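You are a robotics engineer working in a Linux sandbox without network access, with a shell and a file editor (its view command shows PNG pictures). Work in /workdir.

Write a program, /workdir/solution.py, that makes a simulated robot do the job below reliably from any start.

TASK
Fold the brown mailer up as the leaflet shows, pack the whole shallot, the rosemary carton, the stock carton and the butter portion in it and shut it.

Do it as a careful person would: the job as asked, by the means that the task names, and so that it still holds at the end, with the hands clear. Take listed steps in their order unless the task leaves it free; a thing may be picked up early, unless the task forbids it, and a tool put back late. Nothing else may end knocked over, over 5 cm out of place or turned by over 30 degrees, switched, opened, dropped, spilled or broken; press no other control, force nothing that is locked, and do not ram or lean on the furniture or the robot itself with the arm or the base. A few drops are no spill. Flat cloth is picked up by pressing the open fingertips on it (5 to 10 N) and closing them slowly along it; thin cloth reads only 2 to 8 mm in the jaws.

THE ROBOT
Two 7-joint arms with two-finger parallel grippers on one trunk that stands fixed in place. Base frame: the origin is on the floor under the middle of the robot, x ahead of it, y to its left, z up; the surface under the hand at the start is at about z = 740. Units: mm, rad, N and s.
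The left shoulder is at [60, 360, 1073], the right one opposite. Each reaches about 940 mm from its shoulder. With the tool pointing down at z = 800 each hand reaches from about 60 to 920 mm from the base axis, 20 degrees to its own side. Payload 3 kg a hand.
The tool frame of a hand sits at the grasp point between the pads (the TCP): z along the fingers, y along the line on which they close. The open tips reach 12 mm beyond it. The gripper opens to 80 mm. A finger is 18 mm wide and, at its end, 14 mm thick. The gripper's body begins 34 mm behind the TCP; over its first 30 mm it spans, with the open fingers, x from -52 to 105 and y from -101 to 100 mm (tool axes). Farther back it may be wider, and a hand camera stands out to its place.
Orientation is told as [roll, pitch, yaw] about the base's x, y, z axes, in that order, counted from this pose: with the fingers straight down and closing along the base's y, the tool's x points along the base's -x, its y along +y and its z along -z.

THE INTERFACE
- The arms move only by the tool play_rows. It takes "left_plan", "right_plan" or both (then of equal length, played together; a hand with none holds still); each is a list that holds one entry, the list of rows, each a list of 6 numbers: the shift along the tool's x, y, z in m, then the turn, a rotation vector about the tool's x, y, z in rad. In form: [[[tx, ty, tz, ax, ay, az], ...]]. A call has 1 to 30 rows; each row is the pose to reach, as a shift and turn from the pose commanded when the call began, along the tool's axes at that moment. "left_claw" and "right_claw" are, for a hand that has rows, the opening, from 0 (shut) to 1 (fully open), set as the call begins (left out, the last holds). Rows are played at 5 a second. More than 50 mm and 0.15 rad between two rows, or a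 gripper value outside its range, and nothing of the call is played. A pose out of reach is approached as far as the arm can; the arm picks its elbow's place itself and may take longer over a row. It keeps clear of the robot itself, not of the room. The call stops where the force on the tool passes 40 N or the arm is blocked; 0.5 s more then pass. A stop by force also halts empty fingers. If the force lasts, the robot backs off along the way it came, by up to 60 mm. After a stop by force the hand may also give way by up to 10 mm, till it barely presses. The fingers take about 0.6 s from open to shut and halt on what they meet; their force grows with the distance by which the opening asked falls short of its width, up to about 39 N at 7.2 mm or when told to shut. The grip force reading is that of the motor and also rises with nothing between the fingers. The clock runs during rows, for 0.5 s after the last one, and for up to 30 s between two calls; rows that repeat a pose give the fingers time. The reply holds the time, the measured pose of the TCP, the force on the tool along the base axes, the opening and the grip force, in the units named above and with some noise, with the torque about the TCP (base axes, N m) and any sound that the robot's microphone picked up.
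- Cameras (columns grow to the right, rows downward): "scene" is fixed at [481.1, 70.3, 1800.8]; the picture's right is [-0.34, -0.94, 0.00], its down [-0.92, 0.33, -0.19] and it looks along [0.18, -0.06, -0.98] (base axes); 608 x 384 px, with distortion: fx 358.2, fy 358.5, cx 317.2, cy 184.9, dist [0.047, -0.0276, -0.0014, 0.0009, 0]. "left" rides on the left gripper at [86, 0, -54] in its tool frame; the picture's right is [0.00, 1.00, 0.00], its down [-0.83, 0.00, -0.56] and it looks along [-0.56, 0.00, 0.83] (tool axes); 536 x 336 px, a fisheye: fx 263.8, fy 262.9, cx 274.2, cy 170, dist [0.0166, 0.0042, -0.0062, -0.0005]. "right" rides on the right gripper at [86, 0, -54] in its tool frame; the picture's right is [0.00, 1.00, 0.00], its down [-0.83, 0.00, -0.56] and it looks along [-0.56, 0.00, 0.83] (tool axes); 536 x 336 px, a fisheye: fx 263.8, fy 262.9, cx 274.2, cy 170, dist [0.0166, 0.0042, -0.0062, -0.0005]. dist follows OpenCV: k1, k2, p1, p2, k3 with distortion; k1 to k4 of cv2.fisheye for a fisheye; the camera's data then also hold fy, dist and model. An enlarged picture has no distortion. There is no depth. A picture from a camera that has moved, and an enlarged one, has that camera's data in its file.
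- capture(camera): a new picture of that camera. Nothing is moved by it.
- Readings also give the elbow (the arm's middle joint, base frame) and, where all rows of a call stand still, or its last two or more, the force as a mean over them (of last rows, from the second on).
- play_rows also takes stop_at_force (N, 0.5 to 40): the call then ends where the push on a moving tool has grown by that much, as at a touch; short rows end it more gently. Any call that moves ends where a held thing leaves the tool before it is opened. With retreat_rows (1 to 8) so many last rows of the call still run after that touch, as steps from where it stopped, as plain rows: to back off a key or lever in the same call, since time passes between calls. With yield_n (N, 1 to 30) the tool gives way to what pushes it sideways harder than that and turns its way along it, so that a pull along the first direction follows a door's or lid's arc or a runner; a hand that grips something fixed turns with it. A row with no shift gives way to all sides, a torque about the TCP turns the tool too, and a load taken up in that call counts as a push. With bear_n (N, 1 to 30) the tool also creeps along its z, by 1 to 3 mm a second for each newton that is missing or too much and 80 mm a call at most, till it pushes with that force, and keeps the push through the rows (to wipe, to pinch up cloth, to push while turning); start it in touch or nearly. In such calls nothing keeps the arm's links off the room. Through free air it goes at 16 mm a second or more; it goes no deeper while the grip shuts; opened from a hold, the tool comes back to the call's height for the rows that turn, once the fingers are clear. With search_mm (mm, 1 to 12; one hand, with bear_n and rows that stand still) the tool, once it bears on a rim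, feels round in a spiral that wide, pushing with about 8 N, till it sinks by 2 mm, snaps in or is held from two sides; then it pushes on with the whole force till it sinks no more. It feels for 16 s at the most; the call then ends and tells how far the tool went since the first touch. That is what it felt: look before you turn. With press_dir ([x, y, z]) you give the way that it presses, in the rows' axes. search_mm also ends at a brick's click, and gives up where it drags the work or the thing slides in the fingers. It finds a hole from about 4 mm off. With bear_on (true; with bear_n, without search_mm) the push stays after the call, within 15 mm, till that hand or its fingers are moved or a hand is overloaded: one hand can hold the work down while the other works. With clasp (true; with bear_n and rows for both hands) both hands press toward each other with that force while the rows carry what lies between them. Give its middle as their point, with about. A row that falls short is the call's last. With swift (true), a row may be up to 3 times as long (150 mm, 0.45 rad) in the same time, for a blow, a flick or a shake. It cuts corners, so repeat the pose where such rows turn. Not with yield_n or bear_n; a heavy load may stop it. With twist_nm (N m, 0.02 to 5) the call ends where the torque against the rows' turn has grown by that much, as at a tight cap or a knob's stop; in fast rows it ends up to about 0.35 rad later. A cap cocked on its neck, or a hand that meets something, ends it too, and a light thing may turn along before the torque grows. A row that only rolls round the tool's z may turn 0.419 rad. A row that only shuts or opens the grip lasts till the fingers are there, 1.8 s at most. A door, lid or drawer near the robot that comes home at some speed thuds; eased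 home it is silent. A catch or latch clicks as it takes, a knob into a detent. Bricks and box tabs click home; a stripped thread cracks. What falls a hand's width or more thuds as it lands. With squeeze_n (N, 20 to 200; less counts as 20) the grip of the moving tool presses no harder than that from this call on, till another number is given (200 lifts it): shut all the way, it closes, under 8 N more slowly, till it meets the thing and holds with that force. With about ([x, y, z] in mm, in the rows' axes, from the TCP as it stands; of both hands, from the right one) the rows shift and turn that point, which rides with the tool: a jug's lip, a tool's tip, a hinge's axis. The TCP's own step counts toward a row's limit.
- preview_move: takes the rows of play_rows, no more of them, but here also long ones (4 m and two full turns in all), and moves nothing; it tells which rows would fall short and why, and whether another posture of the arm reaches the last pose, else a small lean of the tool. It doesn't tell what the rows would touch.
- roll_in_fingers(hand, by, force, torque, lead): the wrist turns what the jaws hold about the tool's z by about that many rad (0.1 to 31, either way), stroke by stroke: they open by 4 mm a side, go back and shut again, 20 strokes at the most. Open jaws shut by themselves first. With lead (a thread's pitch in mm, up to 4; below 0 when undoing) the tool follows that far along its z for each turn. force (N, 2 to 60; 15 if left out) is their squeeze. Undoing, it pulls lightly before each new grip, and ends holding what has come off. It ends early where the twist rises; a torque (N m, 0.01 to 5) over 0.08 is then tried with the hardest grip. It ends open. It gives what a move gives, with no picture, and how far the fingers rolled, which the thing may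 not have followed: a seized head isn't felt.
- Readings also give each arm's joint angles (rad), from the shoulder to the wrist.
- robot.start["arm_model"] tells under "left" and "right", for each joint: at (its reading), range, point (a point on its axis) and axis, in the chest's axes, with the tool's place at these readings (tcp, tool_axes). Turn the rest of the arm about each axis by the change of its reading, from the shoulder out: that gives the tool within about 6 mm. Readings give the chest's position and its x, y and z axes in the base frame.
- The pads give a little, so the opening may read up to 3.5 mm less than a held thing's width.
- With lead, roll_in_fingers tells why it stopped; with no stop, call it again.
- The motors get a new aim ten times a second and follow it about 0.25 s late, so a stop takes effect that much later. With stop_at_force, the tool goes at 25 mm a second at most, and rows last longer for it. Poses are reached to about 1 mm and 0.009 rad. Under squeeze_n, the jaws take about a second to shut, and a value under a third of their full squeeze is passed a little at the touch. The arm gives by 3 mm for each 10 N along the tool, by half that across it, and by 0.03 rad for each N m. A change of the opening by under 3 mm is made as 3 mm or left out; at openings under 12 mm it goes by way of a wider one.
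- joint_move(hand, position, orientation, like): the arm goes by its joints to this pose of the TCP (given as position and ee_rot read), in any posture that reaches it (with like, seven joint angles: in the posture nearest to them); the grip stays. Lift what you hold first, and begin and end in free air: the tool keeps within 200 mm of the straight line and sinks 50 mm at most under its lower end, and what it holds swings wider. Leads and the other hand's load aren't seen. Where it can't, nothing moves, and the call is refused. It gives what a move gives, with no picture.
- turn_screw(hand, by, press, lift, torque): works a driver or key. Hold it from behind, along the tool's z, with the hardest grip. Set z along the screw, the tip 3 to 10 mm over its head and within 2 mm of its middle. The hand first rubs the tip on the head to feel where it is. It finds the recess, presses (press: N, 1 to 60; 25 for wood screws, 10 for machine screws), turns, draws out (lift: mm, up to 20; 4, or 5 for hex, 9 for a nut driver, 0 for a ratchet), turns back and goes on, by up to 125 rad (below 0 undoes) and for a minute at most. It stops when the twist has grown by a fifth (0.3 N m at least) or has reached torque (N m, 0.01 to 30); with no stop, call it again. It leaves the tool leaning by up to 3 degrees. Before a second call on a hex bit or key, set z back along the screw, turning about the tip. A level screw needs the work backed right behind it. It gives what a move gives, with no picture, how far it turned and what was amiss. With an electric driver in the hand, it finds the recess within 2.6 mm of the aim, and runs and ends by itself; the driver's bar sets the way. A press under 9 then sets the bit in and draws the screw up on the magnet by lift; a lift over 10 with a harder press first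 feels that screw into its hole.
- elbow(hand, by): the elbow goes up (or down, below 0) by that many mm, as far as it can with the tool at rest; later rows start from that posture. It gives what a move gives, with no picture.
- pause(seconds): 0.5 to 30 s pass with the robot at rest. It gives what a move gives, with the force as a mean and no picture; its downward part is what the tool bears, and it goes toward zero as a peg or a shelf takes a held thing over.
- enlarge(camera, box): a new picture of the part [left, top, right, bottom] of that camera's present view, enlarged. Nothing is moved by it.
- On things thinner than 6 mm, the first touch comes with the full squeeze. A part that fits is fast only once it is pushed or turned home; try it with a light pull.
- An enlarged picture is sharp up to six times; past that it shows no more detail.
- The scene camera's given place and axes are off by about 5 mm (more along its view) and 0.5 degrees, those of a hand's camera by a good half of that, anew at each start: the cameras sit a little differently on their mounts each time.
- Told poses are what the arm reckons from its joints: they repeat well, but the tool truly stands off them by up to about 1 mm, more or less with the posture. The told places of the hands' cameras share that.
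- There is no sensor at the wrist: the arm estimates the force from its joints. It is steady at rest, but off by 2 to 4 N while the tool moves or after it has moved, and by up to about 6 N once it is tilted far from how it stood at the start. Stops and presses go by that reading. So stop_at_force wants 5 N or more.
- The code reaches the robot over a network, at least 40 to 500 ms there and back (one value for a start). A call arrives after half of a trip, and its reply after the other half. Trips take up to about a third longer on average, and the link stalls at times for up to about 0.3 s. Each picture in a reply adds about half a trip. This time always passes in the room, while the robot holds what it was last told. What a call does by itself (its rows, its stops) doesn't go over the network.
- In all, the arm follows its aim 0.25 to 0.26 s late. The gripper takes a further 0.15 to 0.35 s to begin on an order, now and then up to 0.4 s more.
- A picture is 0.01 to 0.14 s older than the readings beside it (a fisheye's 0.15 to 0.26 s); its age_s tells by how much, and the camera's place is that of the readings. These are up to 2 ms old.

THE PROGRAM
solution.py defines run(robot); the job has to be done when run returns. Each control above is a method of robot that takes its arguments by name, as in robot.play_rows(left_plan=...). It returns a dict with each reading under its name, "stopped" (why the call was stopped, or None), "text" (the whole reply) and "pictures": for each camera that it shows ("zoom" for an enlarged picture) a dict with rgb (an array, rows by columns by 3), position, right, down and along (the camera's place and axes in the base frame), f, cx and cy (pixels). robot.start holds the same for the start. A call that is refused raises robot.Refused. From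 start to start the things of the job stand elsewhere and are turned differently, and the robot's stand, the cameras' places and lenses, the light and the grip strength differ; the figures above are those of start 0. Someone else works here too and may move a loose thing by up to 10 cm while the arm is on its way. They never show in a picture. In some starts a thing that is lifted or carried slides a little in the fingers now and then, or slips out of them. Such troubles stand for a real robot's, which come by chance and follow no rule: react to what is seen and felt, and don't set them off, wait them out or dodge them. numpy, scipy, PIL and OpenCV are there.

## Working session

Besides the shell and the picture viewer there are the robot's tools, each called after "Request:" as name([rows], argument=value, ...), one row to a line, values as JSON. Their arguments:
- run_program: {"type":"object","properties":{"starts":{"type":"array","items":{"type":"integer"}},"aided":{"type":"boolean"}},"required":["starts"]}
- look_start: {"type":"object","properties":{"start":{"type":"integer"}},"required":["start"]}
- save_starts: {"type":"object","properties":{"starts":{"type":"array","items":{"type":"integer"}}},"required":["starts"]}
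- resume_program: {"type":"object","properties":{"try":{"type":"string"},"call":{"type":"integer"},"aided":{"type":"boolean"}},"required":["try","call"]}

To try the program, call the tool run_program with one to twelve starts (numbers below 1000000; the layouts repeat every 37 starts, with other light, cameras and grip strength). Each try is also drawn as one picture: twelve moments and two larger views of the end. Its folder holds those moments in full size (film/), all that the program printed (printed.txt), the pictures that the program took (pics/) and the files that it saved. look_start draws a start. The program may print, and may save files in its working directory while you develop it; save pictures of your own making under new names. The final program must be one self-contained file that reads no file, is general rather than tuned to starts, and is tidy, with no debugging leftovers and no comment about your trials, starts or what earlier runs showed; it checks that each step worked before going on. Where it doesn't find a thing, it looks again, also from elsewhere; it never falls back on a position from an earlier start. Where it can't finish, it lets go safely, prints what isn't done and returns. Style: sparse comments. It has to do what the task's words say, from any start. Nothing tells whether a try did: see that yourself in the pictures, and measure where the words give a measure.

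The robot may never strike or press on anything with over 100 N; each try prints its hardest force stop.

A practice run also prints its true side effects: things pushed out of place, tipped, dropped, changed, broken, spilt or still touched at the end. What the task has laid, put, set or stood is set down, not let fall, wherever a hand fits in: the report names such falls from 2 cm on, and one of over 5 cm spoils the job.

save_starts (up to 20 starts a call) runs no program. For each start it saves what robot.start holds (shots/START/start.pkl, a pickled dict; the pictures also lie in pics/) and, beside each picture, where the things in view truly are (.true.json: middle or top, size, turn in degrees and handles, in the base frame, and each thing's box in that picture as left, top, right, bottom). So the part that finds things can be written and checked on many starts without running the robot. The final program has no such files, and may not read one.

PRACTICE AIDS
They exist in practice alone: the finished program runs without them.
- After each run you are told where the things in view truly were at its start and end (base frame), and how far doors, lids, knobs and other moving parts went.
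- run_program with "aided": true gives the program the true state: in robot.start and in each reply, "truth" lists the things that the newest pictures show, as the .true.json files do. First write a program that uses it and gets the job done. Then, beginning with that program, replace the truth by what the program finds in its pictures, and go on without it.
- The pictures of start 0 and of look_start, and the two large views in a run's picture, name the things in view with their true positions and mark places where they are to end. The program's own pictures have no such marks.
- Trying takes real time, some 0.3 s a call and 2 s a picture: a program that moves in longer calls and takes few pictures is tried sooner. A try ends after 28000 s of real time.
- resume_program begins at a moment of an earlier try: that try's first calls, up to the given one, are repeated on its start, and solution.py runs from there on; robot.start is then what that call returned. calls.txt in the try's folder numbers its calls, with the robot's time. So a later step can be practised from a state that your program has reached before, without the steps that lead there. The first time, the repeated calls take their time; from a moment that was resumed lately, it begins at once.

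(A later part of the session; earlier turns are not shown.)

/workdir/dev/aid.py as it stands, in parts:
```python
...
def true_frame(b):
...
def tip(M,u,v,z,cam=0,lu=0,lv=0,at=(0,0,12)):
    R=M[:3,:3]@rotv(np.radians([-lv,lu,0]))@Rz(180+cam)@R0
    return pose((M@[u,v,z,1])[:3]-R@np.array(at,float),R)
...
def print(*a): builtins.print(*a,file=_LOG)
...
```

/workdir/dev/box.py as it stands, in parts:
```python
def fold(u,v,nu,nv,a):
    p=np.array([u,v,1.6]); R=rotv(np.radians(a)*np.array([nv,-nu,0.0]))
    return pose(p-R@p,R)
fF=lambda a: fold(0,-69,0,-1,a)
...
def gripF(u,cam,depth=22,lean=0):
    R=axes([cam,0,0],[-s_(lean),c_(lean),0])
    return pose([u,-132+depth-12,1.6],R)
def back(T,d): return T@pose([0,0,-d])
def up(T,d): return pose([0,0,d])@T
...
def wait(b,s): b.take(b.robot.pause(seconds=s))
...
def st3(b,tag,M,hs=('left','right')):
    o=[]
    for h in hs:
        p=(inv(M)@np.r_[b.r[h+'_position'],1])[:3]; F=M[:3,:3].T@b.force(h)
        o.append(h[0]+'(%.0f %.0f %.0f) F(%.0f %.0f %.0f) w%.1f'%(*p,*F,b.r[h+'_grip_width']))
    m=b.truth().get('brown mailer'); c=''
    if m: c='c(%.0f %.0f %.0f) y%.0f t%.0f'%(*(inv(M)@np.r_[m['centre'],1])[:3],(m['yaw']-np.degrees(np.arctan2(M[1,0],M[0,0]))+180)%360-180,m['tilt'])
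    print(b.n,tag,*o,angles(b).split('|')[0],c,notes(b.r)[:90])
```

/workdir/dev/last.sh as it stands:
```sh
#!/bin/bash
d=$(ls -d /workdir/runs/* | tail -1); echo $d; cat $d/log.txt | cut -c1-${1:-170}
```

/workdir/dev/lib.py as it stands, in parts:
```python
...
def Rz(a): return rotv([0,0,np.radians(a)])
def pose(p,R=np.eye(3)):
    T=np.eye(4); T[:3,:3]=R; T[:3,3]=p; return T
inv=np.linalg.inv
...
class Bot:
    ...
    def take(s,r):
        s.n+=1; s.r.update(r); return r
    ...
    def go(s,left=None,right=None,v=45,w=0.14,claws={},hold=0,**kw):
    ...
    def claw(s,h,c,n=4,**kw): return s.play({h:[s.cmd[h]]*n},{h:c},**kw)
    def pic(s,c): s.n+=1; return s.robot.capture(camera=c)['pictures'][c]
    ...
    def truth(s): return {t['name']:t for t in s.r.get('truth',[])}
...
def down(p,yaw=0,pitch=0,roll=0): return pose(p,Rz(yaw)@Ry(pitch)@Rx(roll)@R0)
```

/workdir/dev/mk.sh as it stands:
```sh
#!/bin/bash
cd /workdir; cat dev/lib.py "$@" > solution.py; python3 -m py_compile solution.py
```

Request:
resume_program(try="026_start5", call=11, aided=true)

```text
start 5: the program ran to its end; ended at 130 s after 26 calls; force stops 0; side effects: none; picture: runs/030_start5/film.png
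truly, at the start (base frame, mm): brown mailer middle [613.0, 9.0, 742.0], turned -172.0 degrees; whole shallot middle [640.0, 304.0, 755.0], turned -166.0 degrees; brown mailer inside top [614.0, 5.0, 743.0], turned -172.0 degrees; rosemary carton middle [480.0, 249.0, 751.0], turned -50.0 degrees; stock carton middle [588.0, -419.0, 751.0], turned 68.0 degrees; butter portion middle [448.0, -336.0, 751.0], turned 58.0 degrees; brown mailer right lid wing middle [523.0, -208.0, 742.0], turned to 0.0 degrees (shut 90.0, open 0.0); brown mailer front wall middle [599.0, 108.0, 742.0], turned to -0.0 degrees (shut 90.0, open 0.0); brown mailer lid middle [642.0, -189.0, 742.0], turned to -0.0 degrees (shut 90.0, open 0.0); brown mailer tuck flap middle [655.0, -283.0, 742.0], turned to 0.0 degrees (shut 90.0, open 0.0); brown mailer left front ear middle [734.0, 126.0, 742.0], turned to -0.0 degrees (shut 90.0, open 0.0); brown mailer right back ear middle [493.0, -109.0, 742.0], turned to -0.0 degrees (shut 90.0, open 0.0); brown mailer right front ear middle [465.0, 88.0, 742.0], turned to -0.0 degrees (shut 90.0, open 0.0); brown mailer back wall middle [628.0, -91.0, 742.0], turned to 0.0 degrees (shut 90.0, open 0.0); brown mailer left outer wall middle [752.0, 29.0, 742.0], turned to 0.0 degrees (shut 90.0, open 0.0); brown mailer right outer wall middle [475.0, -11.0, 742.0], turned to 0.0 degrees (shut 90.0, open 0.0)
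truly, at the end (base frame, mm): brown mailer middle [616.0, 6.0, 742.0], turned -172.0 degrees; whole shallot middle [640.0, 304.0, 755.0], turned -166.0 degrees; brown mailer inside top [616.0, 2.0, 743.0], turned -172.0 degrees; rosemary carton middle [480.0, 249.0, 751.0], turned -50.0 degrees; stock carton middle [588.0, -419.0, 751.0], turned 68.0 degrees; butter portion middle [448.0, -336.0, 751.0], turned 58.0 degrees; brown mailer front wall middle [605.0, 84.0, 771.0], turned to 72.3 degrees (shut 90.0, open 0.0); brown mailer left front ear middle [740.0, 102.0, 770.0], turned to 0.0 degrees (shut 90.0, open 0.0); brown mailer left outer wall middle [755.0, 25.0, 742.0], turned to 0.4 degrees (shut 90.0, open 0.0); brown mailer right front ear middle [470.0, 65.0, 770.0], turned to 0.0 degrees (shut 90.0, open 0.0); brown mailer left wall top middle [789.0, 30.0, 742.0], turned to -0.0 degrees (shut 90.0, open 0.0); brown mailer back wall middle [629.0, -85.0, 763.0], turned to 42.3 degrees (shut 90.0, open 0.0); brown mailer right outer wall middle [477.0, -13.0, 742.0], turned to 0.1 degrees (shut 90.0, open 0.0); brown mailer left inner wall middle [823.0, 35.0, 742.0], turned to -0.0 degrees (shut 90.0, open 0.0); brown mailer left back ear middle [763.0, -66.0, 762.0], turned to 0.4 degrees (shut 90.0, open 0.0); brown mailer right wall top middle [443.0, -18.0, 742.0], turned to -0.1 degrees (shut 90.0, open 0.0)
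truly, parts that move: brown mailer right lid wing turns from 90 (shut) to 0 (open) degrees: 0 at the start, 0 to 0.1 on the way, 0.1 at the end; brown mailer front wall turns from 90 (shut) to 0 (open) degrees: -0 at the start, -0 to 126.3 on the way, 72.3 at the end; brown mailer lid turns from 90 (shut) to 0 (open) degrees: -0 at the start, -0 to 10.7 on the way, 0 at the end; brown mailer tuck flap turns from 90 (shut) to 0 (open) degrees: 0 at the start, 0 to 0.2 on the way, 0.2 at the end; brown mailer left front ear turns from 90 (shut) to 0 (open) degrees: -0 at the start, -0 to -0 on the way, 0 at the end; brown mailer right back ear turns from 90 (shut) to 0 (open) degrees: -0 at the start, -0 to -0 on the way, -0 at the end; brown mailer right front ear turns from 90 (shut) to 0 (open) degrees: -0 at the start, -0 to -0 on the way, 0 at the end; brown mailer back wall turns from 90 (shut) to 0 (open) degrees: 0 at the start, 0 to 92.9 on the way, 42.3 at the end
```

```bash
cd /workdir; dev/last.sh
```

```text
/workdir/runs/030_start5
3 pinch l(-26 -100 45) F(-2 2 1) w2.9 r(0 255 28) F(-1 -1 -0) w80.0 F=55  c(1 0 1) y-0 t0 
4 hold l(-25 -100 45) F(-3 3 1) w2.9 r(-0 254 18) F(5 -3 17) w80.0 F=55  c(1 0 2) y-0 t0 
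CALL 4
5 (10, 60, -1) l(-25 -85 75) F(-2 -2 -0) w2.9 r(-0 254 18) F(4 -3 16) w80.0 F=62 B=4 lid=4  c(1 1 16) y-0 t8 
6 (20, 60, -3) l(-26 -70 100) F(-1 -6 1) w3.0 r(-0 254 18) F(4 -3 16) w80.0 F=67 B=8 lid=8  c(-0 3 29) y-0 t16 
7 (45, 45, -4) l(-27 -29 151) F(-1 -7 2) w5.1 r(-1 255 18) F(4 -2 16) w80.0 F=62 B=28 lid=11  c(-0 16 56) y-0 t38 
8 (70, 28, -5) l(-26 29 182) F(-3 -4 3) w3.4 r(-0 255 18) F(4 -2 16) w80.0 F=34 B=68  c(-0 44 66) y-0 t68 
9 (95, 15, -6) l(-26 97 188) F(-5 -1 8) w3.1 r(-1 255 18) F(3 -2 16) w80.0 F=20 B=93  c(-0 73 70) y-0 t93 
10 free l(-25 97 188) F(-0 -1 7) w3.1 r(218 361 261) F(-1 -1 -1) w80.0 F=20 B=93  c(1 74 70) y-0 t93 
CALL 10
SHORT left 47 0.24 left hand out of reach, approached as far as the arm can: row 2 (row 2: the arm is stretched; short by 8.0 mm and 0.035 rad)
11 (110, 15, -6) l(-25 101 188) F(-1 -2 10) w3.0 F=21 B=93  c(1 77 70) y-0 t93 left hand out of reach, approached as far as the arm can: row 2 (row 2: the arm is stretch
SHORT left 95 0.5 left hand out of reach, approached as far as the arm can: row 1 (row 1: the arm is stretched; short by 10.0 mm and 0.052 rad)
12 (125, 15, -6) l(-25 101 188) F(-1 -2 10) w3.0 F=21 B=93  c(1 77 70) y-0 t93 left hand out of reach, approached as far as the arm can: row 1 (row 1: the arm is stretch
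SHORT left 132 0.71 left hand out of reach, approached as far as the arm can: row 1 (row 1: the arm is stretched; short by 9.0 mm and 0.052 rad)
13 (137, 15, -6) l(-25 101 188) F(-1 -2 10) w3.0 F=21 B=93  c(1 77 70) y-0 t93 left hand out of reach, approached as far as the arm can: row 1 (row 1: the arm is stretch
SHORT left 46 0.23 left hand out of reach, approached as far as the arm can: row 1 (row 1: the arm is stretched; short by 14.0 mm and 0.07 rad)
16 (110, 15, -5) l(-24 102 187) F(-2 -2 10) w3.1 F=21 B=93  c(1 77 70) y-0 t93 left hand out of reach, approached as far as the arm can: row 1 (row 1: the arm is stretch
SHORT left 31 0.12 left hand out of reach, approached as far as the arm can: row 1 (row 1: the arm is stretched; short by 10.0 mm and 0.052 rad)
17 (85, 20, -3) l(-24 102 187) F(-2 -2 9) w3.1 F=22 B=93  c(1 77 70) y-0 t93 left hand out of reach, approached as far as the arm can: row 1 (row 1: the arm is stretch
18 (60, 30, 0) l(-26 1 168) F(-0 3 -1) w2.9 F=36 B=52 LO=-1  c(0 42 61) y-0 t54 
19 (30, 45, 0) l(-26 -63 116) F(-1 1 0) w2.9 F=47 B=42 LO=1  c(0 12 35) y-0 t27 
20 (0, 70, 0) l(-27 -86 50) F(1 2 9) w2.9 F=68 B=42 LO=1  c(-1 3 1) y-0 t0 
21 (0, 100, 0) l(-26 -58 53) F(1 -1 9) w2.7 F=99 B=42 LO=1  c(-1 3 1) y-0 t0 
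22 (0, 115, 0) l(-27 -44 49) F(-0 -2 11) w2.7 F=115 B=42 LO=1  c(-1 3 1) y-0 t0 
23 (0, 126, 0) l(-27 -36 43) F(1 -1 9) w2.9 F=126 B=42  c(-1 3 1) y-0 t0 
25 rest l(-26 -81 51) F(2 1 11) w2.7 F=74 B=42  c(-1 3 1) y-0 t0 
CALL 25
26 open l(-26 -81 51) F(-0 2 -0) w31.6 F=72 B=42  c(-1 2 2) y-0 t0 
```

```bash
cd /workdir
cat > dev/s2.py <<'E'
def lerp(keys,n):
    keys=np.array(keys,float)
    return [k0+(k1-k0)*t for k0,k1 in zip(keys,keys[1:]) for t in np.linspace(0,1,n+1)[1:]]
SG={'left':1,'right':-1}
def home(h): return down([450,380*SG[h],1000],0)
def near_yaw(h,a,per=180):
    c=-45*SG[h]; return (a-c+per/2)%per-per/2+c
def move_item(b,h,name,xy,yaw,z=0):
    t=b.truth()[name]; c=t['centre']; a=near_yaw(h,t['yaw']); a2=near_yaw(h,yaw)
    b.go(**{h:[down([c[0],c[1],880],a),down([c[0],c[1],755],a)]},claws={h:0.9},hold=1); b.claw(h,0,6,squeeze_n=25)
    b.go(**{h:[down([c[0],c[1],820],a),down([*xy,820],a2),down([*xy,756+z],a2)]},hold=1); b.claw(h,0.9,4,squeeze_n=200)
    b.go(**{h:down([*xy,900],a2)})
def mframe(x,y,a): return pose([x,y,740],Rz(a))
def drag(b,h,A,B,G,pv=90):
    a0=np.degrees(np.arctan2(A[1,0],A[0,0])); d=inv(A)@B; da=np.degrees(np.arctan2(d[1,0],d[0,0]))
    p0,p1=(A@[0,pv,0,1])[:3],(B@[0,pv,0,1])[:3]
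    n=int(max(2,abs(da)/4,np.linalg.norm(p1-p0)/15))
    b.go(**{h:[up(pose(p0+(p1-p0)*t,Rz(a0+da*t))@pose([0,-pv,0])@G,3) for t in np.linspace(0,1,n+1)]+[B@G]},hold=1)
def back_fold(b,h,o,s,MB,MC):
    M=true_frame(b); G=gripF(s*26,s)
    T=M@fF(55)@G
    b.go(**{h:[up(back(T,60),60),back(T,40)],o:home(o)},claws={h:0.4,o:1})
    b.go(**{h:T},v=15,hold=1); b.claw(h,0,5); st3(b,'pinch',M)
    drag(b,h,M,MB,fF(55)@G); M=MB
    H=lambda v,z: tip(M,0,v,z,90,0,26,(9,0,12))
    b.go(**{o:[H(255,120),H(255,12)]})
    b.go(**{o:H(255,3.2-7)},v=2,hold=1); st3(b,'hold',M); print('CALL',b.n)
    P=lambda B,F,c=0: M@fold(0,69,0,-1,B)@pose([0,-c,0])@fF(F)@G
    def run(keys,n=5,**kw):
        for k0,k1 in zip(keys,keys[1:]):
            b.go(**{h:[P(*k) for k in lerp([k0,k1],n)]},v=12,w=0.08,hold=1); st3(b,str(k1),M,[h])
    run([(0,55,0),(10,60,-2),(20,60,-4),(45,45,-5),(70,25,-5),(90,12,-7)])
    b.go(**{o:[H(260,20),H(350,120),home(o)]}); st3(b,'free',M); print('CALL',b.n)
    run([(90,12,-7),(110,15,-7),(125,15,-7),(138,15,-7)])
    b.pic('scene'); wait(b,12)
    run([(138,15,-7),(110,15,-6),(85,20,-3),(60,30,0),(30,45,0),(0,70,0)])
    drag(b,h,M,MC,fF(70)@G,0); M=MC; print('CALL',b.n)
    run([(0,70,0),(0,100,0),(0,115,0),(0,127,0)])
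    wait(b,12)
    run([(0,127,0),(0,90,0)]); print('CALL',b.n)
E
cat > dev/m.py <<'E'
def main(b):
    b.go(left=home('left'),right=home('right'),claws={'left':1,'right':1}); b.take(b.robot.capture(camera='scene'))
    move_item(b,'left','rosemary carton',(540,390),0); b.take(b.robot.capture(camera='scene'))
    move_item(b,'left','whole shallot',(690,370),0); b.take(b.robot.capture(camera='scene'))
    move_item(b,'right','butter portion',(440,-410),0)
    b.go(left=home('left'),right=home('right'))
    back_fold(b,'left','right',-1,mframe(480,120,180),mframe(500,0,-90))
E
dev/mk.sh dev/aid.py dev/box.py dev/s2.py dev/m.py
```

```text
(no output)
```

Request:
resume_program(try="026_start5", call=11, aided=true)

```text
start 5: the program ran to its end; ended at 124 s after 34 calls; force stops 0; side effects: kit box front is still touched; kit box lid is still touched; picture: runs/031_start5/film.png
truly, at the start (base frame, mm): brown mailer middle [613.0, 9.0, 742.0], turned -172.0 degrees; whole shallot middle [640.0, 304.0, 755.0], turned -166.0 degrees; brown mailer inside top [614.0, 5.0, 743.0], turned -172.0 degrees; rosemary carton middle [480.0, 249.0, 751.0], turned -50.0 degrees; stock carton middle [588.0, -419.0, 751.0], turned 68.0 degrees; butter portion middle [448.0, -336.0, 751.0], turned 58.0 degrees; brown mailer right lid wing middle [523.0, -208.0, 742.0], turned to 0.0 degrees (shut 90.0, open 0.0); brown mailer front wall middle [599.0, 108.0, 742.0], turned to -0.0 degrees (shut 90.0, open 0.0); brown mailer lid middle [642.0, -189.0, 742.0], turned to -0.0 degrees (shut 90.0, open 0.0); brown mailer tuck flap middle [655.0, -283.0, 742.0], turned to 0.0 degrees (shut 90.0, open 0.0); brown mailer left front ear middle [734.0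, 126.0, 742.0], turned to -0.0 degrees (shut 90.0, open 0.0); brown mailer right back ear middle [493.0, -109.0, 742.0], turned to -0.0 degrees (shut 90.0, open 0.0); brown mailer right front ear middle [465.0, 88.0, 742.0], turned to -0.0 degrees (shut 90.0, open 0.0); brown mailer back wall middle [628.0, -91.0, 742.0], turned to 0.0 degrees (shut 90.0, open 0.0); brown mailer left outer wall middle [752.0, 29.0, 742.0], turned to 0.0 degrees (shut 90.0, open 0.0); brown mailer right outer wall middle [475.0, -11.0, 742.0], turned to 0.0 degrees (shut 90.0, open 0.0)
truly, at the end (base frame, mm): brown mailer middle [480.0, 59.0, 810.0], turned 180.0 degrees; whole shallot middle [690.0, 369.0, 755.0], turned 180.0 degrees; brown mailer inside top [480.0, 57.0, 806.0], turned 180.0 degrees; rosemary carton middle [541.0, 389.0, 751.0], turned 0.0 degrees; stock carton middle [588.0, -419.0, 751.0], turned 68.0 degrees; butter portion middle [439.0, -410.0, 751.0], turned 0.0 degrees; brown mailer front wall middle [480.0, 58.0, 908.0], turned to 23.8 degrees (shut 90.0, open 0.0); brown mailer tuck flap middle [480.0, -175.0, 741.0], turned to 0.2 degrees (shut 90.0, open 0.0); brown mailer lid middle [480.0, -80.0, 741.0], turned to -0.0 degrees (shut 90.0, open 0.0); brown mailer left front ear middle [616.0, 59.0, 907.0], turned to 0.0 degrees (shut 90.0, open 0.0); brown mailer right lid wing middle [359.0, -81.0, 742.0], turned to 0.5 degrees (shut 90.0, open 0.0); brown mailer left lid wing middle [601.0, -82.0, 741.0], turned to 0.1 degrees (shut 90.0, open 0.0); brown mailer back wall middle [480.0, 19.0, 741.0], turned to 83.1 degrees (shut 90.0, open 0.0); brown mailer right front ear middle [344.0, 59.0, 907.0], turned to -0.0 degrees (shut 90.0, open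 0.0); brown mailer left outer wall middle [620.0, 59.0, 810.0], turned to 0.2 degrees (shut 90.0, open 0.0); brown mailer left wall top middle [655.0, 59.0, 810.0], turned to -0.0 degrees (shut 90.0, open 0.0)
truly, parts that move: brown mailer right lid wing turns from 90 (shut) to 0 (open) degrees: 0 at the start, 0 to 0.5 on the way, 0.5 at the end; brown mailer front wall turns from 90 (shut) to 0 (open) degrees: -0 at the start, -0 to 67.1 on the way, 23.8 at the end; brown mailer lid turns from 90 (shut) to 0 (open) degrees: -0 at the start, -0 to 10.6 on the way, -0 at the end; brown mailer tuck flap turns from 90 (shut) to 0 (open) degrees: 0 at the start, 0 to 0.2 on the way, 0.2 at the end; brown mailer left front ear turns from 90 (shut) to 0 (open) degrees: -0 at the start, -0 to -0 on the way, 0 at the end; brown mailer right back ear turns from 90 (shut) to 0 (open) degrees: -0 at the start, -0 to 0.1 on the way, 0.1 at the end; brown mailer right front ear turns from 90 (shut) to 0 (open) degrees: -0 at the start, -0 to -0 on the way, -0 at the end; brown mailer back wall turns from 90 (shut) to 0 (open) degrees: 0 at the start, 0 to 83.1 on the way, 83.1 at the end
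```

```bash
cd /workdir; dev/last.sh
```

```text
/workdir/runs/031_start5
23 pinch l(-26 -100 45) F(-1 2 -0) w2.9 r(218 360 261) F(-2 -1 -0) w79.8 F=55  c(0 0 2) y-0 t0 
26 hold l(-26 -100 45) F(-1 1 -2) w2.9 r(0 252 18) F(4 0 18) w79.8 F=55  c(0 -0 2) y0 t0 
CALL 26
27 (10, 60, -2) l(-26 -85 75) F(-1 -2 -1) w2.9 F=63 B=4 lid=4  c(0 1 16) y0 t8 
28 (20, 60, -4) l(-26 -69 100) F(-3 -6 0) w3.1 F=67 B=9 lid=7  c(0 3 29) y0 t16 
29 (45, 45, -5) l(-26 -28 151) F(-2 -7 3) w5.7 F=64 B=27 lid=11  c(0 16 56) y0 t38 
30 (70, 25, -5) l(-26 26 182) F(1 -4 3) w3.8 F=33 B=68  c(0 43 66) y0 t68 
SHORT left 13 0.01 left hand out of reach, approached as far as the arm can: row 5 (row 5: the arm would meet the other arm; short by 12.0 mm and 0.035 rad)
ABORT 31 left hand out of reach, approached as far as the arm can: row 5 (row 5: the arm would meet the other arm; short by 12.0 mm and 0.035 rad)
```

```bash
cd /workdir; python3 - <<'E'
s=open('dev/s2.py').read()
a=s.index('def back_fold')
s=s[:a]+'''def grab_front(b,h,o,s,MB):
    M=true_frame(b); G=gripF(s*26,s)
    T=M@fF(55)@G
    b.go(**{h:[up(back(T,60),60),back(T,40)],o:home(o)},claws={h:0.4,o:1})
    b.go(**{h:T},v=15,hold=1); b.claw(h,0,5); st3(b,'pinch',M)
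    drag(b,h,M,MB,fF(55)@G)
def back_fold(b,h,o,s,M,MC):
    G=gripF(s*26,s)
    H=lambda v,z: tip(M,0,v,z,-90,0,43,(-9,0,12))
    b.go(**{o:[H(255,120),H(255,12)]})
    b.go(**{o:H(255,3.2-7)},v=2,hold=1); st3(b,'hold',M); print('CALL',b.n)
    P=lambda B,F,c=0: M@fold(0,69,0,-1,B)@pose([0,-c,0])@fF(F)@G
    def run(keys,n=5,**kw):
        for k0,k1 in zip(keys,keys[1:]):
            b.go(**{h:[P(*k) for k in lerp([k0,k1],n)]},v=12,w=0.08,hold=1); st3(b,str(k1),M,[h])
    run([(0,55,0),(10,48,-2),(20,42,-4),(45,35,-5),(70,22,-5),(90,12,-7)])
    b.go(**{o:[H(260,20),H(350,120),home(o)]}); st3(b,'free',M); print('CALL',b.n)
    run([(90,12,-7),(110,15,-7),(125,15,-7),(138,15,-7)])
    b.pic('scene'); wait(b,12)
    run([(138,15,-7),(110,15,-6),(85,20,-3),(60,30,0),(30,45,0),(0,70,0)])
    drag(b,h,M,MC,fF(70)@G,0); M=MC; print('CALL',b.n)
    run([(0,70,0),(0,100,0),(0,115,0),(0,127,0)])
    wait(b,12)
    run([(0,127,0),(0,90,0)]); print('CALL',b.n)
'''
open('dev/s2.py','w').write(s)
E
cat > dev/m.py <<'E'
def main(b):
    MB=mframe(480,120,180); b.cmd['left']=MB@fF(55)@gripF(-26,-1)
    back_fold(b,'left','right',-1,MB,mframe(500,0,-90))
E
dev/mk.sh dev/aid.py dev/box.py dev/s2.py dev/m.py; grep -n . runs/031_start5/calls.txt | sed -n 33,46p
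```

```text
33:33 96.5 s play_rows
34:34 98.8 s play_rows
35:35 102.6 s play_rows
36:36 107.1 s play_rows
37:37 109.8 s play_rows
38:38 111.9 s play_rows
39:39 114.0 s play_rows
40:40 117.1 s play_rows
41:41 120.3 s play_rows
42:42 122.2 s play_rows
43:43 122.6 s capture
44:44 123.1 s capture
45:45 123.6 s capture
```

Request:
resume_program(try="031_start5", call=35, aided=true)

```text
start 5: the program crashed; ended at 118 s after 5 calls; force stops 0; side effects: kit box front is still touched; picture: runs/032_start5/film.png
truly, at the start (base frame, mm): brown mailer middle [613.0, 9.0, 742.0], turned -172.0 degrees; whole shallot middle [640.0, 304.0, 755.0], turned -166.0 degrees; brown mailer inside top [614.0, 5.0, 743.0], turned -172.0 degrees; rosemary carton middle [480.0, 249.0, 751.0], turned -50.0 degrees; stock carton middle [588.0, -419.0, 751.0], turned 68.0 degrees; butter portion middle [448.0, -336.0, 751.0], turned 58.0 degrees; brown mailer right lid wing middle [523.0, -208.0, 742.0], turned to 0.0 degrees (shut 90.0, open 0.0); brown mailer front wall middle [599.0, 108.0, 742.0], turned to -0.0 degrees (shut 90.0, open 0.0); brown mailer lid middle [642.0, -189.0, 742.0], turned to -0.0 degrees (shut 90.0, open 0.0); brown mailer tuck flap middle [655.0, -283.0, 742.0], turned to 0.0 degrees (shut 90.0, open 0.0); brown mailer left front ear middle [734.0, 126.0, 742.0], turned to -0.0 degrees (shut 90.0, open 0.0); brown mailer right back ear middle [493.0, -109.0, 742.0], turned to -0.0 degrees (shut 90.0, open 0.0); brown mailer right front ear middle [465.0, 88.0, 742.0], turned to -0.0 degrees (shut 90.0, open 0.0); brown mailer back wall middle [628.0, -91.0, 742.0], turned to 0.0 degrees (shut 90.0, open 0.0); brown mailer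 left outer wall middle [752.0, 29.0, 742.0], turned to 0.0 degrees (shut 90.0, open 0.0); brown mailer right outer wall middle [475.0, -11.0, 742.0], turned to 0.0 degrees (shut 90.0, open 0.0)
truly, at the end (base frame, mm): brown mailer middle [480.0, 120.0, 742.0], turned 180.0 degrees; whole shallot middle [690.0, 369.0, 755.0], turned 180.0 degrees; brown mailer inside top [480.0, 116.0, 743.0], turned 180.0 degrees; rosemary carton middle [541.0, 389.0, 751.0], turned 0.0 degrees; stock carton middle [588.0, -419.0, 751.0], turned 68.0 degrees; butter portion middle [439.0, -410.0, 751.0], turned 0.0 degrees; brown mailer front wall middle [481.0, 207.0, 767.0], turned to 54.7 degrees (shut 90.0, open 0.0); brown mailer tuck flap middle [480.0, -175.0, 742.0], turned to 0.0 degrees (shut 90.0, open 0.0); brown mailer left front ear middle [617.0, 206.0, 766.0], turned to 0.0 degrees (shut 90.0, open 0.0); brown mailer lid middle [480.0, -80.0, 742.0], turned to -0.0 degrees (shut 90.0, open 0.0); brown mailer left outer wall middle [620.0, 120.0, 742.0], turned to 0.0 degrees (shut 90.0, open 0.0); brown mailer right front ear middle [345.0, 207.0, 766.0], turned to -0.0 degrees (shut 90.0, open 0.0); brown mailer right lid wing middle [359.0, -81.0, 742.0], turned to 0.5 degrees (shut 90.0, open 0.0); brown mailer left lid wing middle [601.0, -82.0, 742.0], turned to 0.0 degrees (shut 90.0, open 0.0); brown mailer left wall top middle [655.0, 120.0, 742.0], turned to -0.0 degrees (shut 90.0, open 0.0); brown mailer back wall middle [480.0, 19.0, 742.0], turned to 0.0 degrees (shut 90.0, open 0.0)
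truly, parts that move: brown mailer right lid wing turns from 90 (shut) to 0 (open) degrees: 0 at the start, 0 to 0.5 on the way, 0.5 at the end; brown mailer front wall turns from 90 (shut) to 0 (open) degrees: -0 at the start, -0 to 55.3 on the way, 54.7 at the end; brown mailer lid turns from 90 (shut) to 0 (open) degrees: -0 at the start, -0 to -0 on the way, -0 at the end; brown mailer tuck flap turns from 90 (shut) to 0 (open) degrees: 0 at the start, 0 to 0 on the way, 0 at the end; brown mailer left front ear turns from 90 (shut) to 0 (open) degrees: -0 at the start, -0 to -0 on the way, 0 at the end; brown mailer right back ear turns from 90 (shut) to 0 (open) degrees: -0 at the start, -0 to 0.1 on the way, 0.1 at the end; brown mailer right front ear turns from 90 (shut) to 0 (open) degrees: -0 at the start, -0 to -0 on the way, -0 at the end; brown mailer back wall turns from 90 (shut) to 0 (open) degrees: 0 at the start, 0 to 0 on the way, 0 at the end
Traceback (most recent call last):
  File "solution.py", line 119, in run
    try: main(b)
         ~~~~^^^
  File "solution.py", line 208, in main
    back_fold(b,'left','right',-1,MB,mframe(500,0,-90))
    ~~~~~~~~~^^^^^^^^^^^^^^^^^^^^^^^^^^^^^^^^^^^^^^^^^^
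  File "solution.py", line 192, in back_fold
    b.go(**{o:H(255,3.2-7)},v=2,hold=1); st3(b,'hold',M); print('CALL',b.n)
    ~~~~^^^^^^^^^^^^^^^^^^^^^^^^^^^^^^^
  File "solution.py", line 54, in go
    r=s.play({h:rows[h][i:i+30] for h in W},claws if i==0 else {},**kw)
  File "solution.py", line 112, in _checked
    r=_play(s,plans,claws,**kw)
  File "solution.py", line 35, in play
    r=s.take(s.robot.play_rows(**a))
             ~~~~~~~~~~~~~~~~~^^^^^
Refused: row 1 steps farther than a row can; nothing moved
```

```bash
cd /workdir; dev/last.sh
```

```text
/workdir/runs/032_start5
SHORT right 110 0.06 right hand out of reach, approached as far as the arm can: row 10 (row 10: joint 2, 7 at its end (1 is at the shoulder); short by 3.0 mm and 0.07 rad
SHORT right 37 0.03 right hand out of reach, approached as far as the arm can: row 13 (row 13: joint 2, 7 at its end (1 is at the shoulder); short by 3.0 mm and 0.017 rad
SHORT right 87 0.06 right hand out of reach, approached as far as the arm can: row 1 (row 1: joint 2, 7 at its end (1 is at the shoulder); short by 30.0 mm and 0.035 rad)
```

```bash
cd /workdir; sed -i 's/H=lambda v,z: tip(M,0,v,z,-90,0,43,(-9,0,12))/H=lambda v,z: tip(M,0,v,z,90,0,27,(9,0,12))/; s/H(255,/H(308,/g; s/H(260,20),H(350,120)/H(310,20),H(370,120)/; s/(90,12,-7)/(87,12,-7)/g' dev/s2.py; dev/mk.sh dev/aid.py dev/box.py dev/s2.py dev/m.py
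```

```text
(no output)
```

Request:
resume_program(try="031_start5", call=35, aided=true)

```text
start 5: the program ran to its end; ended at 135 s after 14 calls; force stops 0; side effects: kit box front is still touched; picture: runs/033_start5/film.png
truly, at the start (base frame, mm): brown mailer middle [613.0, 9.0, 742.0], turned -172.0 degrees; whole shallot middle [640.0, 304.0, 755.0], turned -166.0 degrees; brown mailer inside top [614.0, 5.0, 743.0], turned -172.0 degrees; rosemary carton middle [480.0, 249.0, 751.0], turned -50.0 degrees; stock carton middle [588.0, -419.0, 751.0], turned 68.0 degrees; butter portion middle [448.0, -336.0, 751.0], turned 58.0 degrees; brown mailer right lid wing middle [523.0, -208.0, 742.0], turned to 0.0 degrees (shut 90.0, open 0.0); brown mailer front wall middle [599.0, 108.0, 742.0], turned to -0.0 degrees (shut 90.0, open 0.0); brown mailer lid middle [642.0, -189.0, 742.0], turned to -0.0 degrees (shut 90.0, open 0.0); brown mailer tuck flap middle [655.0, -283.0, 742.0], turned to 0.0 degrees (shut 90.0, open 0.0); brown mailer left front ear middle [734.0, 126.0, 742.0], turned to -0.0 degrees (shut 90.0, open 0.0); brown mailer right back ear middle [493.0, -109.0, 742.0], turned to -0.0 degrees (shut 90.0, open 0.0); brown mailer right front ear middle [465.0, 88.0, 742.0], turned to -0.0 degrees (shut 90.0, open 0.0); brown mailer back wall middle [628.0, -91.0, 742.0], turned to 0.0 degrees (shut 90.0, open 0.0); brown mailer left outer wall middle [752.0, 29.0, 742.0], turned to 0.0 degrees (shut 90.0, open 0.0); brown mailer right outer wall middle [475.0, -11.0, 742.0], turned to 0.0 degrees (shut 90.0, open 0.0)
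truly, at the end (base frame, mm): brown mailer middle [480.0, 15.0, 799.0], turned 179.0 degrees; whole shallot middle [690.0, 369.0, 755.0], turned 180.0 degrees; brown mailer inside top [480.0, 16.0, 794.0], turned 179.0 degrees; rosemary carton middle [541.0, 389.0, 751.0], turned 0.0 degrees; stock carton middle [588.0, -419.0, 751.0], turned 68.0 degrees; butter portion middle [439.0, -410.0, 751.0], turned 0.0 degrees; brown mailer front wall middle [479.0, -50.0, 874.0], turned to 17.9 degrees (shut 90.0, open 0.0); brown mailer left front ear middle [615.0, -50.0, 873.0], turned to 0.0 degrees (shut 90.0, open 0.0); brown mailer lid middle [479.0, -76.0, 742.0], turned to 0.4 degrees (shut 90.0, open 0.0); brown mailer right front ear middle [343.0, -47.0, 873.0], turned to -0.0 degrees (shut 90.0, open 0.0); brown mailer left outer wall middle [620.0, 14.0, 799.0], turned to -0.1 degrees (shut 90.0, open 0.0); brown mailer back wall middle [480.0, 23.0, 742.0], turned to 124.5 degrees (shut 90.0, open 0.0); brown mailer left lid wing middle [599.0, -79.0, 742.0], turned to 0.1 degrees (shut 90.0, open 0.0); brown mailer tuck flap middle [478.0, -171.0, 742.0], turned to -0.0 degrees (shut 90.0, open 0.0); brown mailer left wall top middle [654.0, 13.0, 799.0], turned to -0.0 degrees (shut 90.0, open 0.0); brown mailer left back ear middle [616.0, 23.0, 742.0], turned to 0.1 degrees (shut 90.0, open 0.0)
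truly, parts that move: brown mailer right lid wing turns from 90 (shut) to 0 (open) degrees: 0 at the start, 0 to 0.5 on the way, 0.5 at the end; brown mailer front wall turns from 90 (shut) to 0 (open) degrees: -0 at the start, -0 to 56.1 on the way, 17.9 at the end; brown mailer lid turns from 90 (shut) to 0 (open) degrees: -0 at the start, -0 to 11.1 on the way, 0.4 at the end; brown mailer tuck flap turns from 90 (shut) to 0 (open) degrees: 0 at the start, -0.1 to 1.4 on the way, -0 at the end; brown mailer left front ear turns from 90 (shut) to 0 (open) degrees: -0 at the start, -0 to -0 on the way, 0 at the end; brown mailer right back ear turns from 90 (shut) to 0 (open) degrees: -0 at the start, -0 to -0 on the way, -0 at the end; brown mailer right front ear turns from 90 (shut) to 0 (open) degrees: -0 at the start, -0 to -0 on the way, -0 at the end; brown mailer back wall turns from 90 (shut) to 0 (open) degrees: 0 at the start, 0 to 124.5 on the way, 124.5 at the end
```

```bash
cd /workdir; dev/last.sh
```

```text
/workdir/runs/033_start5
2 hold l(-26 -100 45) F(-3 0 0) w2.9 r(1 306 18) F(5 -1 20) w79.5 F=55  c(0 -0 2) y0 t0 
CALL 2
3 (10, 48, -2) l(-26 -95 70) F(-3 -3 -1) w2.9 F=53 B=2 lid=3 tuck=1  c(0 1 17) y0 t6 
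4 (20, 42, -4) l(-26 -86 95) F(-3 -6 -1) w3.4 F=52 B=6 lid=7 tuck=1  c(0 3 29) y0 t14 
5 (45, 35, -5) l(-26 -38 149) F(-3 -8 3) w6.0 F=56 B=26 lid=11  c(0 15 55) y0 t37 
6 (70, 22, -5) l(-26 23 182) F(-1 -4 3) w3.8 F=30 B=67  c(0 43 66) y0 t67 
7 (87, 12, -7) l(-26 69 189) F(-1 -3 10) w4.3 F=23 B=84  c(0 62 70) y0 t84 
8 free l(-26 70 189) F(-0 -2 10) w4.3 r(30 501 260) F(-1 -1 -0) w79.8 F=23 B=84  c(0 62 70) y0 t84 
CALL 8
9 (110, 15, -7) l(-26 146 173) F(-1 2 11) w3.6 F=22 B=108  c(0 91 67) y0 t108 
GAP 0
10 (125, 15, -7) l(-25 186 147) F(1 2 7) w3.1 F=19 B=124  c(0 105 59) y-1 t125 
GAP 0
SHORT left 43 0.22 left hand out of reach, approached as far as the arm can: row 1 (row 1: the arm would meet the other arm; short by 8.0 mm and 0.052 rad)
ABORT 11 left hand out of reach, approached as far as the arm can: row 1 (row 1: the arm would meet the other arm; short by 8.0 mm and 0.052 rad)
```

```bash
cd /workdir; sed -i 's/H(370,120),home(o)\]/H(370,120),down([330,600*SG[o],1050],0)]/; s/(10,48,-2),(20,42,-4),(45,35,-5),(70,22,-5)/(10,60,-2),(20,65,-4),(45,55,-4),(70,28,-4)/' dev/s2.py; dev/mk.sh dev/aid.py dev/box.py dev/s2.py dev/m.py
```

```text
(no output)
```

Request:
resume_program(try="031_start5", call=35, aided=true)

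```text
start 5: the program ran to its end; ended at 188 s after 24 calls; force stops 0; side effects: kit box front is still touched; picture: runs/034_start5/film.png
truly, at the start (base frame, mm): brown mailer middle [613.0, 9.0, 742.0], turned -172.0 degrees; whole shallot middle [640.0, 304.0, 755.0], turned -166.0 degrees; brown mailer inside top [614.0, 5.0, 743.0], turned -172.0 degrees; rosemary carton middle [480.0, 249.0, 751.0], turned -50.0 degrees; stock carton middle [588.0, -419.0, 751.0], turned 68.0 degrees; butter portion middle [448.0, -336.0, 751.0], turned 58.0 degrees; brown mailer right lid wing middle [523.0, -208.0, 742.0], turned to 0.0 degrees (shut 90.0, open 0.0); brown mailer front wall middle [599.0, 108.0, 742.0], turned to -0.0 degrees (shut 90.0, open 0.0); brown mailer lid middle [642.0, -189.0, 742.0], turned to -0.0 degrees (shut 90.0, open 0.0); brown mailer tuck flap middle [655.0, -283.0, 742.0], turned to 0.0 degrees (shut 90.0, open 0.0); brown mailer left front ear middle [734.0, 126.0, 742.0], turned to -0.0 degrees (shut 90.0, open 0.0); brown mailer right back ear middle [493.0, -109.0, 742.0], turned to -0.0 degrees (shut 90.0, open 0.0); brown mailer right front ear middle [465.0, 88.0, 742.0], turned to -0.0 degrees (shut 90.0, open 0.0); brown mailer back wall middle [628.0, -91.0, 742.0], turned to 0.0 degrees (shut 90.0, open 0.0); brown mailer left outer wall middle [752.0, 29.0, 742.0], turned to 0.0 degrees (shut 90.0, open 0.0); brown mailer right outer wall middle [475.0, -11.0, 742.0], turned to 0.0 degrees (shut 90.0, open 0.0)
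truly, at the end (base frame, mm): brown mailer middle [499.0, 2.0, 741.0], turned -91.0 degrees; whole shallot middle [690.0, 369.0, 755.0], turned 180.0 degrees; brown mailer inside top [503.0, 2.0, 743.0], turned -91.0 degrees; rosemary carton middle [541.0, 389.0, 751.0], turned 0.0 degrees; stock carton middle [588.0, -419.0, 751.0], turned 68.0 degrees; butter portion middle [439.0, -410.0, 751.0], turned 0.0 degrees; brown mailer front wall middle [426.0, 3.0, 772.0], turned to 82.4 degrees (shut 90.0, open 0.0); brown mailer left front ear middle [428.0, 139.0, 771.0], turned to 0.0 degrees (shut 90.0, open 0.0); brown mailer left outer wall middle [501.0, 142.0, 742.0], turned to 0.2 degrees (shut 90.0, open 0.0); brown mailer back wall middle [581.0, 1.0, 771.0], turned to 66.4 degrees (shut 90.0, open 0.0); brown mailer right front ear middle [425.0, -133.0, 771.0], turned to 0.0 degrees (shut 90.0, open 0.0); brown mailer left wall top middle [501.0, 177.0, 742.0], turned to -0.0 degrees (shut 90.0, open 0.0); brown mailer right outer wall middle [498.0, -138.0, 742.0], turned to 0.1 degrees (shut 90.0, open 0.0); brown mailer left back ear middle [582.0, 137.0, 769.0], turned to 0.1 degrees (shut 90.0, open 0.0); brown mailer left inner wall middle [501.0, 211.0, 742.0], turned to -0.0 degrees (shut 90.0, open 0.0); brown mailer lid middle [621.0, 1.0, 861.0], turned to -0.2 degrees (shut 90.0, open 0.0)
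truly, parts that move: brown mailer right lid wing turns from 90 (shut) to 0 (open) degrees: 0 at the start, 0 to 0.5 on the way, 0.5 at the end; brown mailer front wall turns from 90 (shut) to 0 (open) degrees: -0 at the start, -0 to 82.7 on the way, 82.4 at the end; brown mailer lid turns from 90 (shut) to 0 (open) degrees: -0 at the start, -0.2 to 9 on the way, -0.2 at the end; brown mailer tuck flap turns from 90 (shut) to 0 (open) degrees: 0 at the start, -0.1 to 0.2 on the way, -0 at the end; brown mailer left front ear turns from 90 (shut) to 0 (open) degrees: -0 at the start, -0 to -0 on the way, 0 at the end; brown mailer right back ear turns from 90 (shut) to 0 (open) degrees: -0 at the start, -0 to -0 on the way, -0 at the end; brown mailer right front ear turns from 90 (shut) to 0 (open) degrees: -0 at the start, -0 to -0 on the way, 0 at the end; brown mailer back wall turns from 90 (shut) to 0 (open) degrees: 0 at the start, 0 to 136.3 on the way, 66.4 at the end
```

```bash
cd /workdir; dev/last.sh
```

```text
/workdir/runs/034_start5
2 hold l(-26 -100 45) F(-2 1 0) w2.9 r(1 306 18) F(4 -1 20) w79.3 F=55  c(0 -0 2) y0 t0 
CALL 2
3 (10, 60, -2) l(-26 -85 76) F(-2 -2 -1) w2.9 F=63 B=4 lid=4  c(0 1 16) y0 t8 
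4 (20, 65, -4) l(-26 -65 101) F(-2 -8 0) w3.1 F=72 B=9 lid=7  c(0 3 29) y0 t16 
5 (45, 55, -4) l(-26 -19 150) F(-1 -7 3) w4.6 F=69 B=31 lid=9  c(0 17 55) y0 t40 
6 (70, 28, -4) l(-26 29 182) F(-1 -4 3) w3.6 F=36 B=67 lid=1  c(0 43 66) y0 t68 
7 (87, 12, -7) l(-26 69 190) F(-2 -3 7) w4.3 F=22 B=84  c(0 62 70) y0 t84 
8 free l(-26 70 190) F(1 -4 8) w4.0 r(150 721 311) F(-0 -2 -1) w79.8 F=21 B=85  c(0 63 70) y0 t85 
CALL 8
9 (110, 15, -7) l(-26 145 174) F(-2 -0 8) w3.3 F=22 B=107  c(0 91 68) y0 t108 
10 (125, 15, -7) l(-25 187 149) F(-1 4 7) w3.3 F=20 B=123  c(1 107 60) y0 t123 
11 (138, 15, -7) l(-23 212 118) F(-1 -0 6) w3.1 F=18 B=136 lid=2 LO=-1  c(2 113 50) y-1 t138 
14 (110, 15, -6) l(-26 145 170) F(-0 2 2) w2.9 F=12 B=114 LO=-1 RO=-1  c(0 85 65) y0 t114 
15 (85, 20, -3) l(-26 71 190) F(-1 1 10) w2.9 F=16 B=90 LO=-1 RO=-1  c(0 56 70) y0 t90 
16 (60, 30, 0) l(-26 -1 174) F(-1 2 -2) w2.9 F=30 B=64  c(-1 34 62) y0 t60 
17 (30, 45, 0) l(-26 -65 122) F(-0 2 1) w2.9 F=45 B=63  c(0 10 36) y0 t30 
18 (0, 70, 0) l(-26 -87 51) F(-0 1 1) w2.9 F=69 B=63  c(-1 1 2) y0 t0 
CALL 19
SHORT left 17 0.29 left hand out of reach, approached as far as the arm can: row 6 (row 6: joint 6, 7 at its end (1 is at the shoulder); short by 5.0 mm and 0.087 rad)
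20 (0, 100, 0) l(-27 -76 54) F(2 -0 3) w2.9 F=82 B=66  c(-1 -1 1) y0 t0 left hand out of reach, approached as far as the arm can: row 6 (row 6: joint 6, 7 at its 
SHORT left 30 0.55 left hand out of reach, approached as far as the arm can: row 1 (row 1: joint 6, 7 at its end (1 is at the shoulder); short by 4.0 mm and 0.07 rad)
21 (0, 115, 0) l(-28 -76 54) F(2 -0 3) w2.9 F=83 B=66  c(-2 -1 1) y-1 t0 left hand out of reach, approached as far as the arm can: row 1 (row 1: joint 6, 7 at its 
SHORT left 40 0.76 left hand out of reach, approached as far as the arm can: row 1 (row 1: joint 6, 7 at its end (1 is at the shoulder); short by 4.0 mm and 0.07 rad)
22 (0, 127, 0) l(-28 -76 54) F(2 0 5) w2.9 F=82 B=66  c(-2 -1 1) y-1 t0 left hand out of reach, approached as far as the arm can: row 1 (row 1: joint 6, 7 at its 
SHORT left 7 0.11 left hand out of reach, approached as far as the arm can: row 1 (row 1: joint 6, 7 at its end (1 is at the shoulder); short by 4.0 mm and 0.07 rad)
24 (0, 90, 0) l(-28 -76 54) F(3 1 7) w3.0 F=82 B=66  c(-2 -1 1) y-1 t0 left hand out of reach, approached as far as the arm can: row 1 (row 1: joint 6, 7 at its 
CALL 24
```

```bash
cd /workdir; python3 - <<'E'
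s=open('dev/box.py').read()
s=s.replace("b.r[h+'_grip_width']))","b.r[h+'_grip_width'])+(' q'+str(np.round(np.degrees(b.r[h+'_joint angles'])).astype(int).tolist()).replace(' ','') if SHOWQ else ''))")
s='SHOWQ=False\n'+s
open('dev/box.py','w').write(s)
E
cat > dev/m.py <<'E'
SHOWQ=True
def main(b):
    MB=mframe(480,120,180); b.cmd['left']=MB@fF(55)@gripF(-26,-1); st3(b,'s',MB,['left'])
    back_fold(b,'left','right',-1,MB,mframe(500,0,-90))
E
dev/mk.sh dev/aid.py dev/box.py dev/s2.py dev/m.py
```

```text
(no output)
```

Request:
resume_program(try="031_start5", call=35, aided=true)

```text
start 5: the program ran to its end; ended at 188 s after 24 calls; force stops 0; side effects: kit box front is still touched; picture: runs/035_start5/film.png
truly, at the start (base frame, mm): brown mailer middle [613.0, 9.0, 742.0], turned -172.0 degrees; whole shallot middle [640.0, 304.0, 755.0], turned -166.0 degrees; brown mailer inside top [614.0, 5.0, 743.0], turned -172.0 degrees; rosemary carton middle [480.0, 249.0, 751.0], turned -50.0 degrees; stock carton middle [588.0, -419.0, 751.0], turned 68.0 degrees; butter portion middle [448.0, -336.0, 751.0], turned 58.0 degrees; brown mailer right lid wing middle [523.0, -208.0, 742.0], turned to 0.0 degrees (shut 90.0, open 0.0); brown mailer front wall middle [599.0, 108.0, 742.0], turned to -0.0 degrees (shut 90.0, open 0.0); brown mailer lid middle [642.0, -189.0, 742.0], turned to -0.0 degrees (shut 90.0, open 0.0); brown mailer tuck flap middle [655.0, -283.0, 742.0], turned to 0.0 degrees (shut 90.0, open 0.0); brown mailer left front ear middle [734.0, 126.0, 742.0], turned to -0.0 degrees (shut 90.0, open 0.0); brown mailer right back ear middle [493.0, -109.0, 742.0], turned to -0.0 degrees (shut 90.0, open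 0.0); brown mailer right front ear middle [465.0, 88.0, 742.0], turned to -0.0 degrees (shut 90.0, open 0.0); brown mailer back wall middle [628.0, -91.0, 742.0], turned to 0.0 degrees (shut 90.0, open 0.0); brown mailer left outer wall middle [752.0, 29.0, 742.0], turned to 0.0 degrees (shut 90.0, open 0.0); brown mailer right outer wall middle [475.0, -11.0, 742.0], turned to 0.0 degrees (shut 90.0, open 0.0)
truly, at the end (base frame, mm): brown mailer middle [499.0, 2.0, 741.0], turned -90.0 degrees; whole shallot middle [690.0, 369.0, 755.0], turned 180.0 degrees; brown mailer inside top [503.0, 2.0, 743.0], turned -90.0 degrees; rosemary carton middle [541.0, 389.0, 751.0], turned 0.0 degrees; stock carton middle [588.0, -419.0, 751.0], turned 68.0 degrees; butter portion middle [439.0, -410.0, 751.0], turned 0.0 degrees; brown mailer front wall middle [426.0, 2.0, 773.0], turned to 82.5 degrees (shut 90.0, open 0.0); brown mailer left front ear middle [427.0, 139.0, 771.0], turned to 0.0 degrees (shut 90.0, open 0.0); brown mailer left outer wall middle [500.0, 142.0, 742.0], turned to 0.3 degrees (shut 90.0, open 0.0); brown mailer back wall middle [581.0, 2.0, 771.0], turned to 67.0 degrees (shut 90.0, open 0.0); brown mailer right front ear middle [426.0, -134.0, 771.0], turned to 0.0 degrees (shut 90.0, open 0.0); brown mailer left wall top middle [500.0, 177.0, 742.0], turned to -0.0 degrees (shut 90.0, open 0.0); brown mailer right outer wall middle [499.0, -138.0, 742.0], turned to 0.0 degrees (shut 90.0, open 0.0); brown mailer left back ear middle [581.0, 138.0, 769.0], turned to 0.1 degrees (shut 90.0, open 0.0); brown mailer left inner wall middle [501.0, 211.0, 742.0], turned to -0.0 degrees (shut 90.0, open 0.0); brown mailer lid middle [620.0, 2.0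, 861.0], turned to -0.2 degrees (shut 90.0, open 0.0)
truly, parts that move: brown mailer right lid wing turns from 90 (shut) to 0 (open) degrees: 0 at the start, 0 to 0.5 on the way, 0.5 at the end; brown mailer front wall turns from 90 (shut) to 0 (open) degrees: -0 at the start, -0 to 82.6 on the way, 82.5 at the end; brown mailer lid turns from 90 (shut) to 0 (open) degrees: -0 at the start, -0.2 to 9 on the way, -0.2 at the end; brown mailer tuck flap turns from 90 (shut) to 0 (open) degrees: 0 at the start, -0.1 to 0.2 on the way, -0 at the end; brown mailer left front ear turns from 90 (shut) to 0 (open) degrees: -0 at the start, -0 to -0 on the way, 0 at the end; brown mailer right back ear turns from 90 (shut) to 0 (open) degrees: -0 at the start, -0 to -0 on the way, -0 at the end; brown mailer right front ear turns from 90 (shut) to 0 (open) degrees: -0 at the start, -0 to -0 on the way, 0 at the end; brown mailer back wall turns from 90 (shut) to 0 (open) degrees: 0 at the start, 0 to 136.4 on the way, 67 at the end
```

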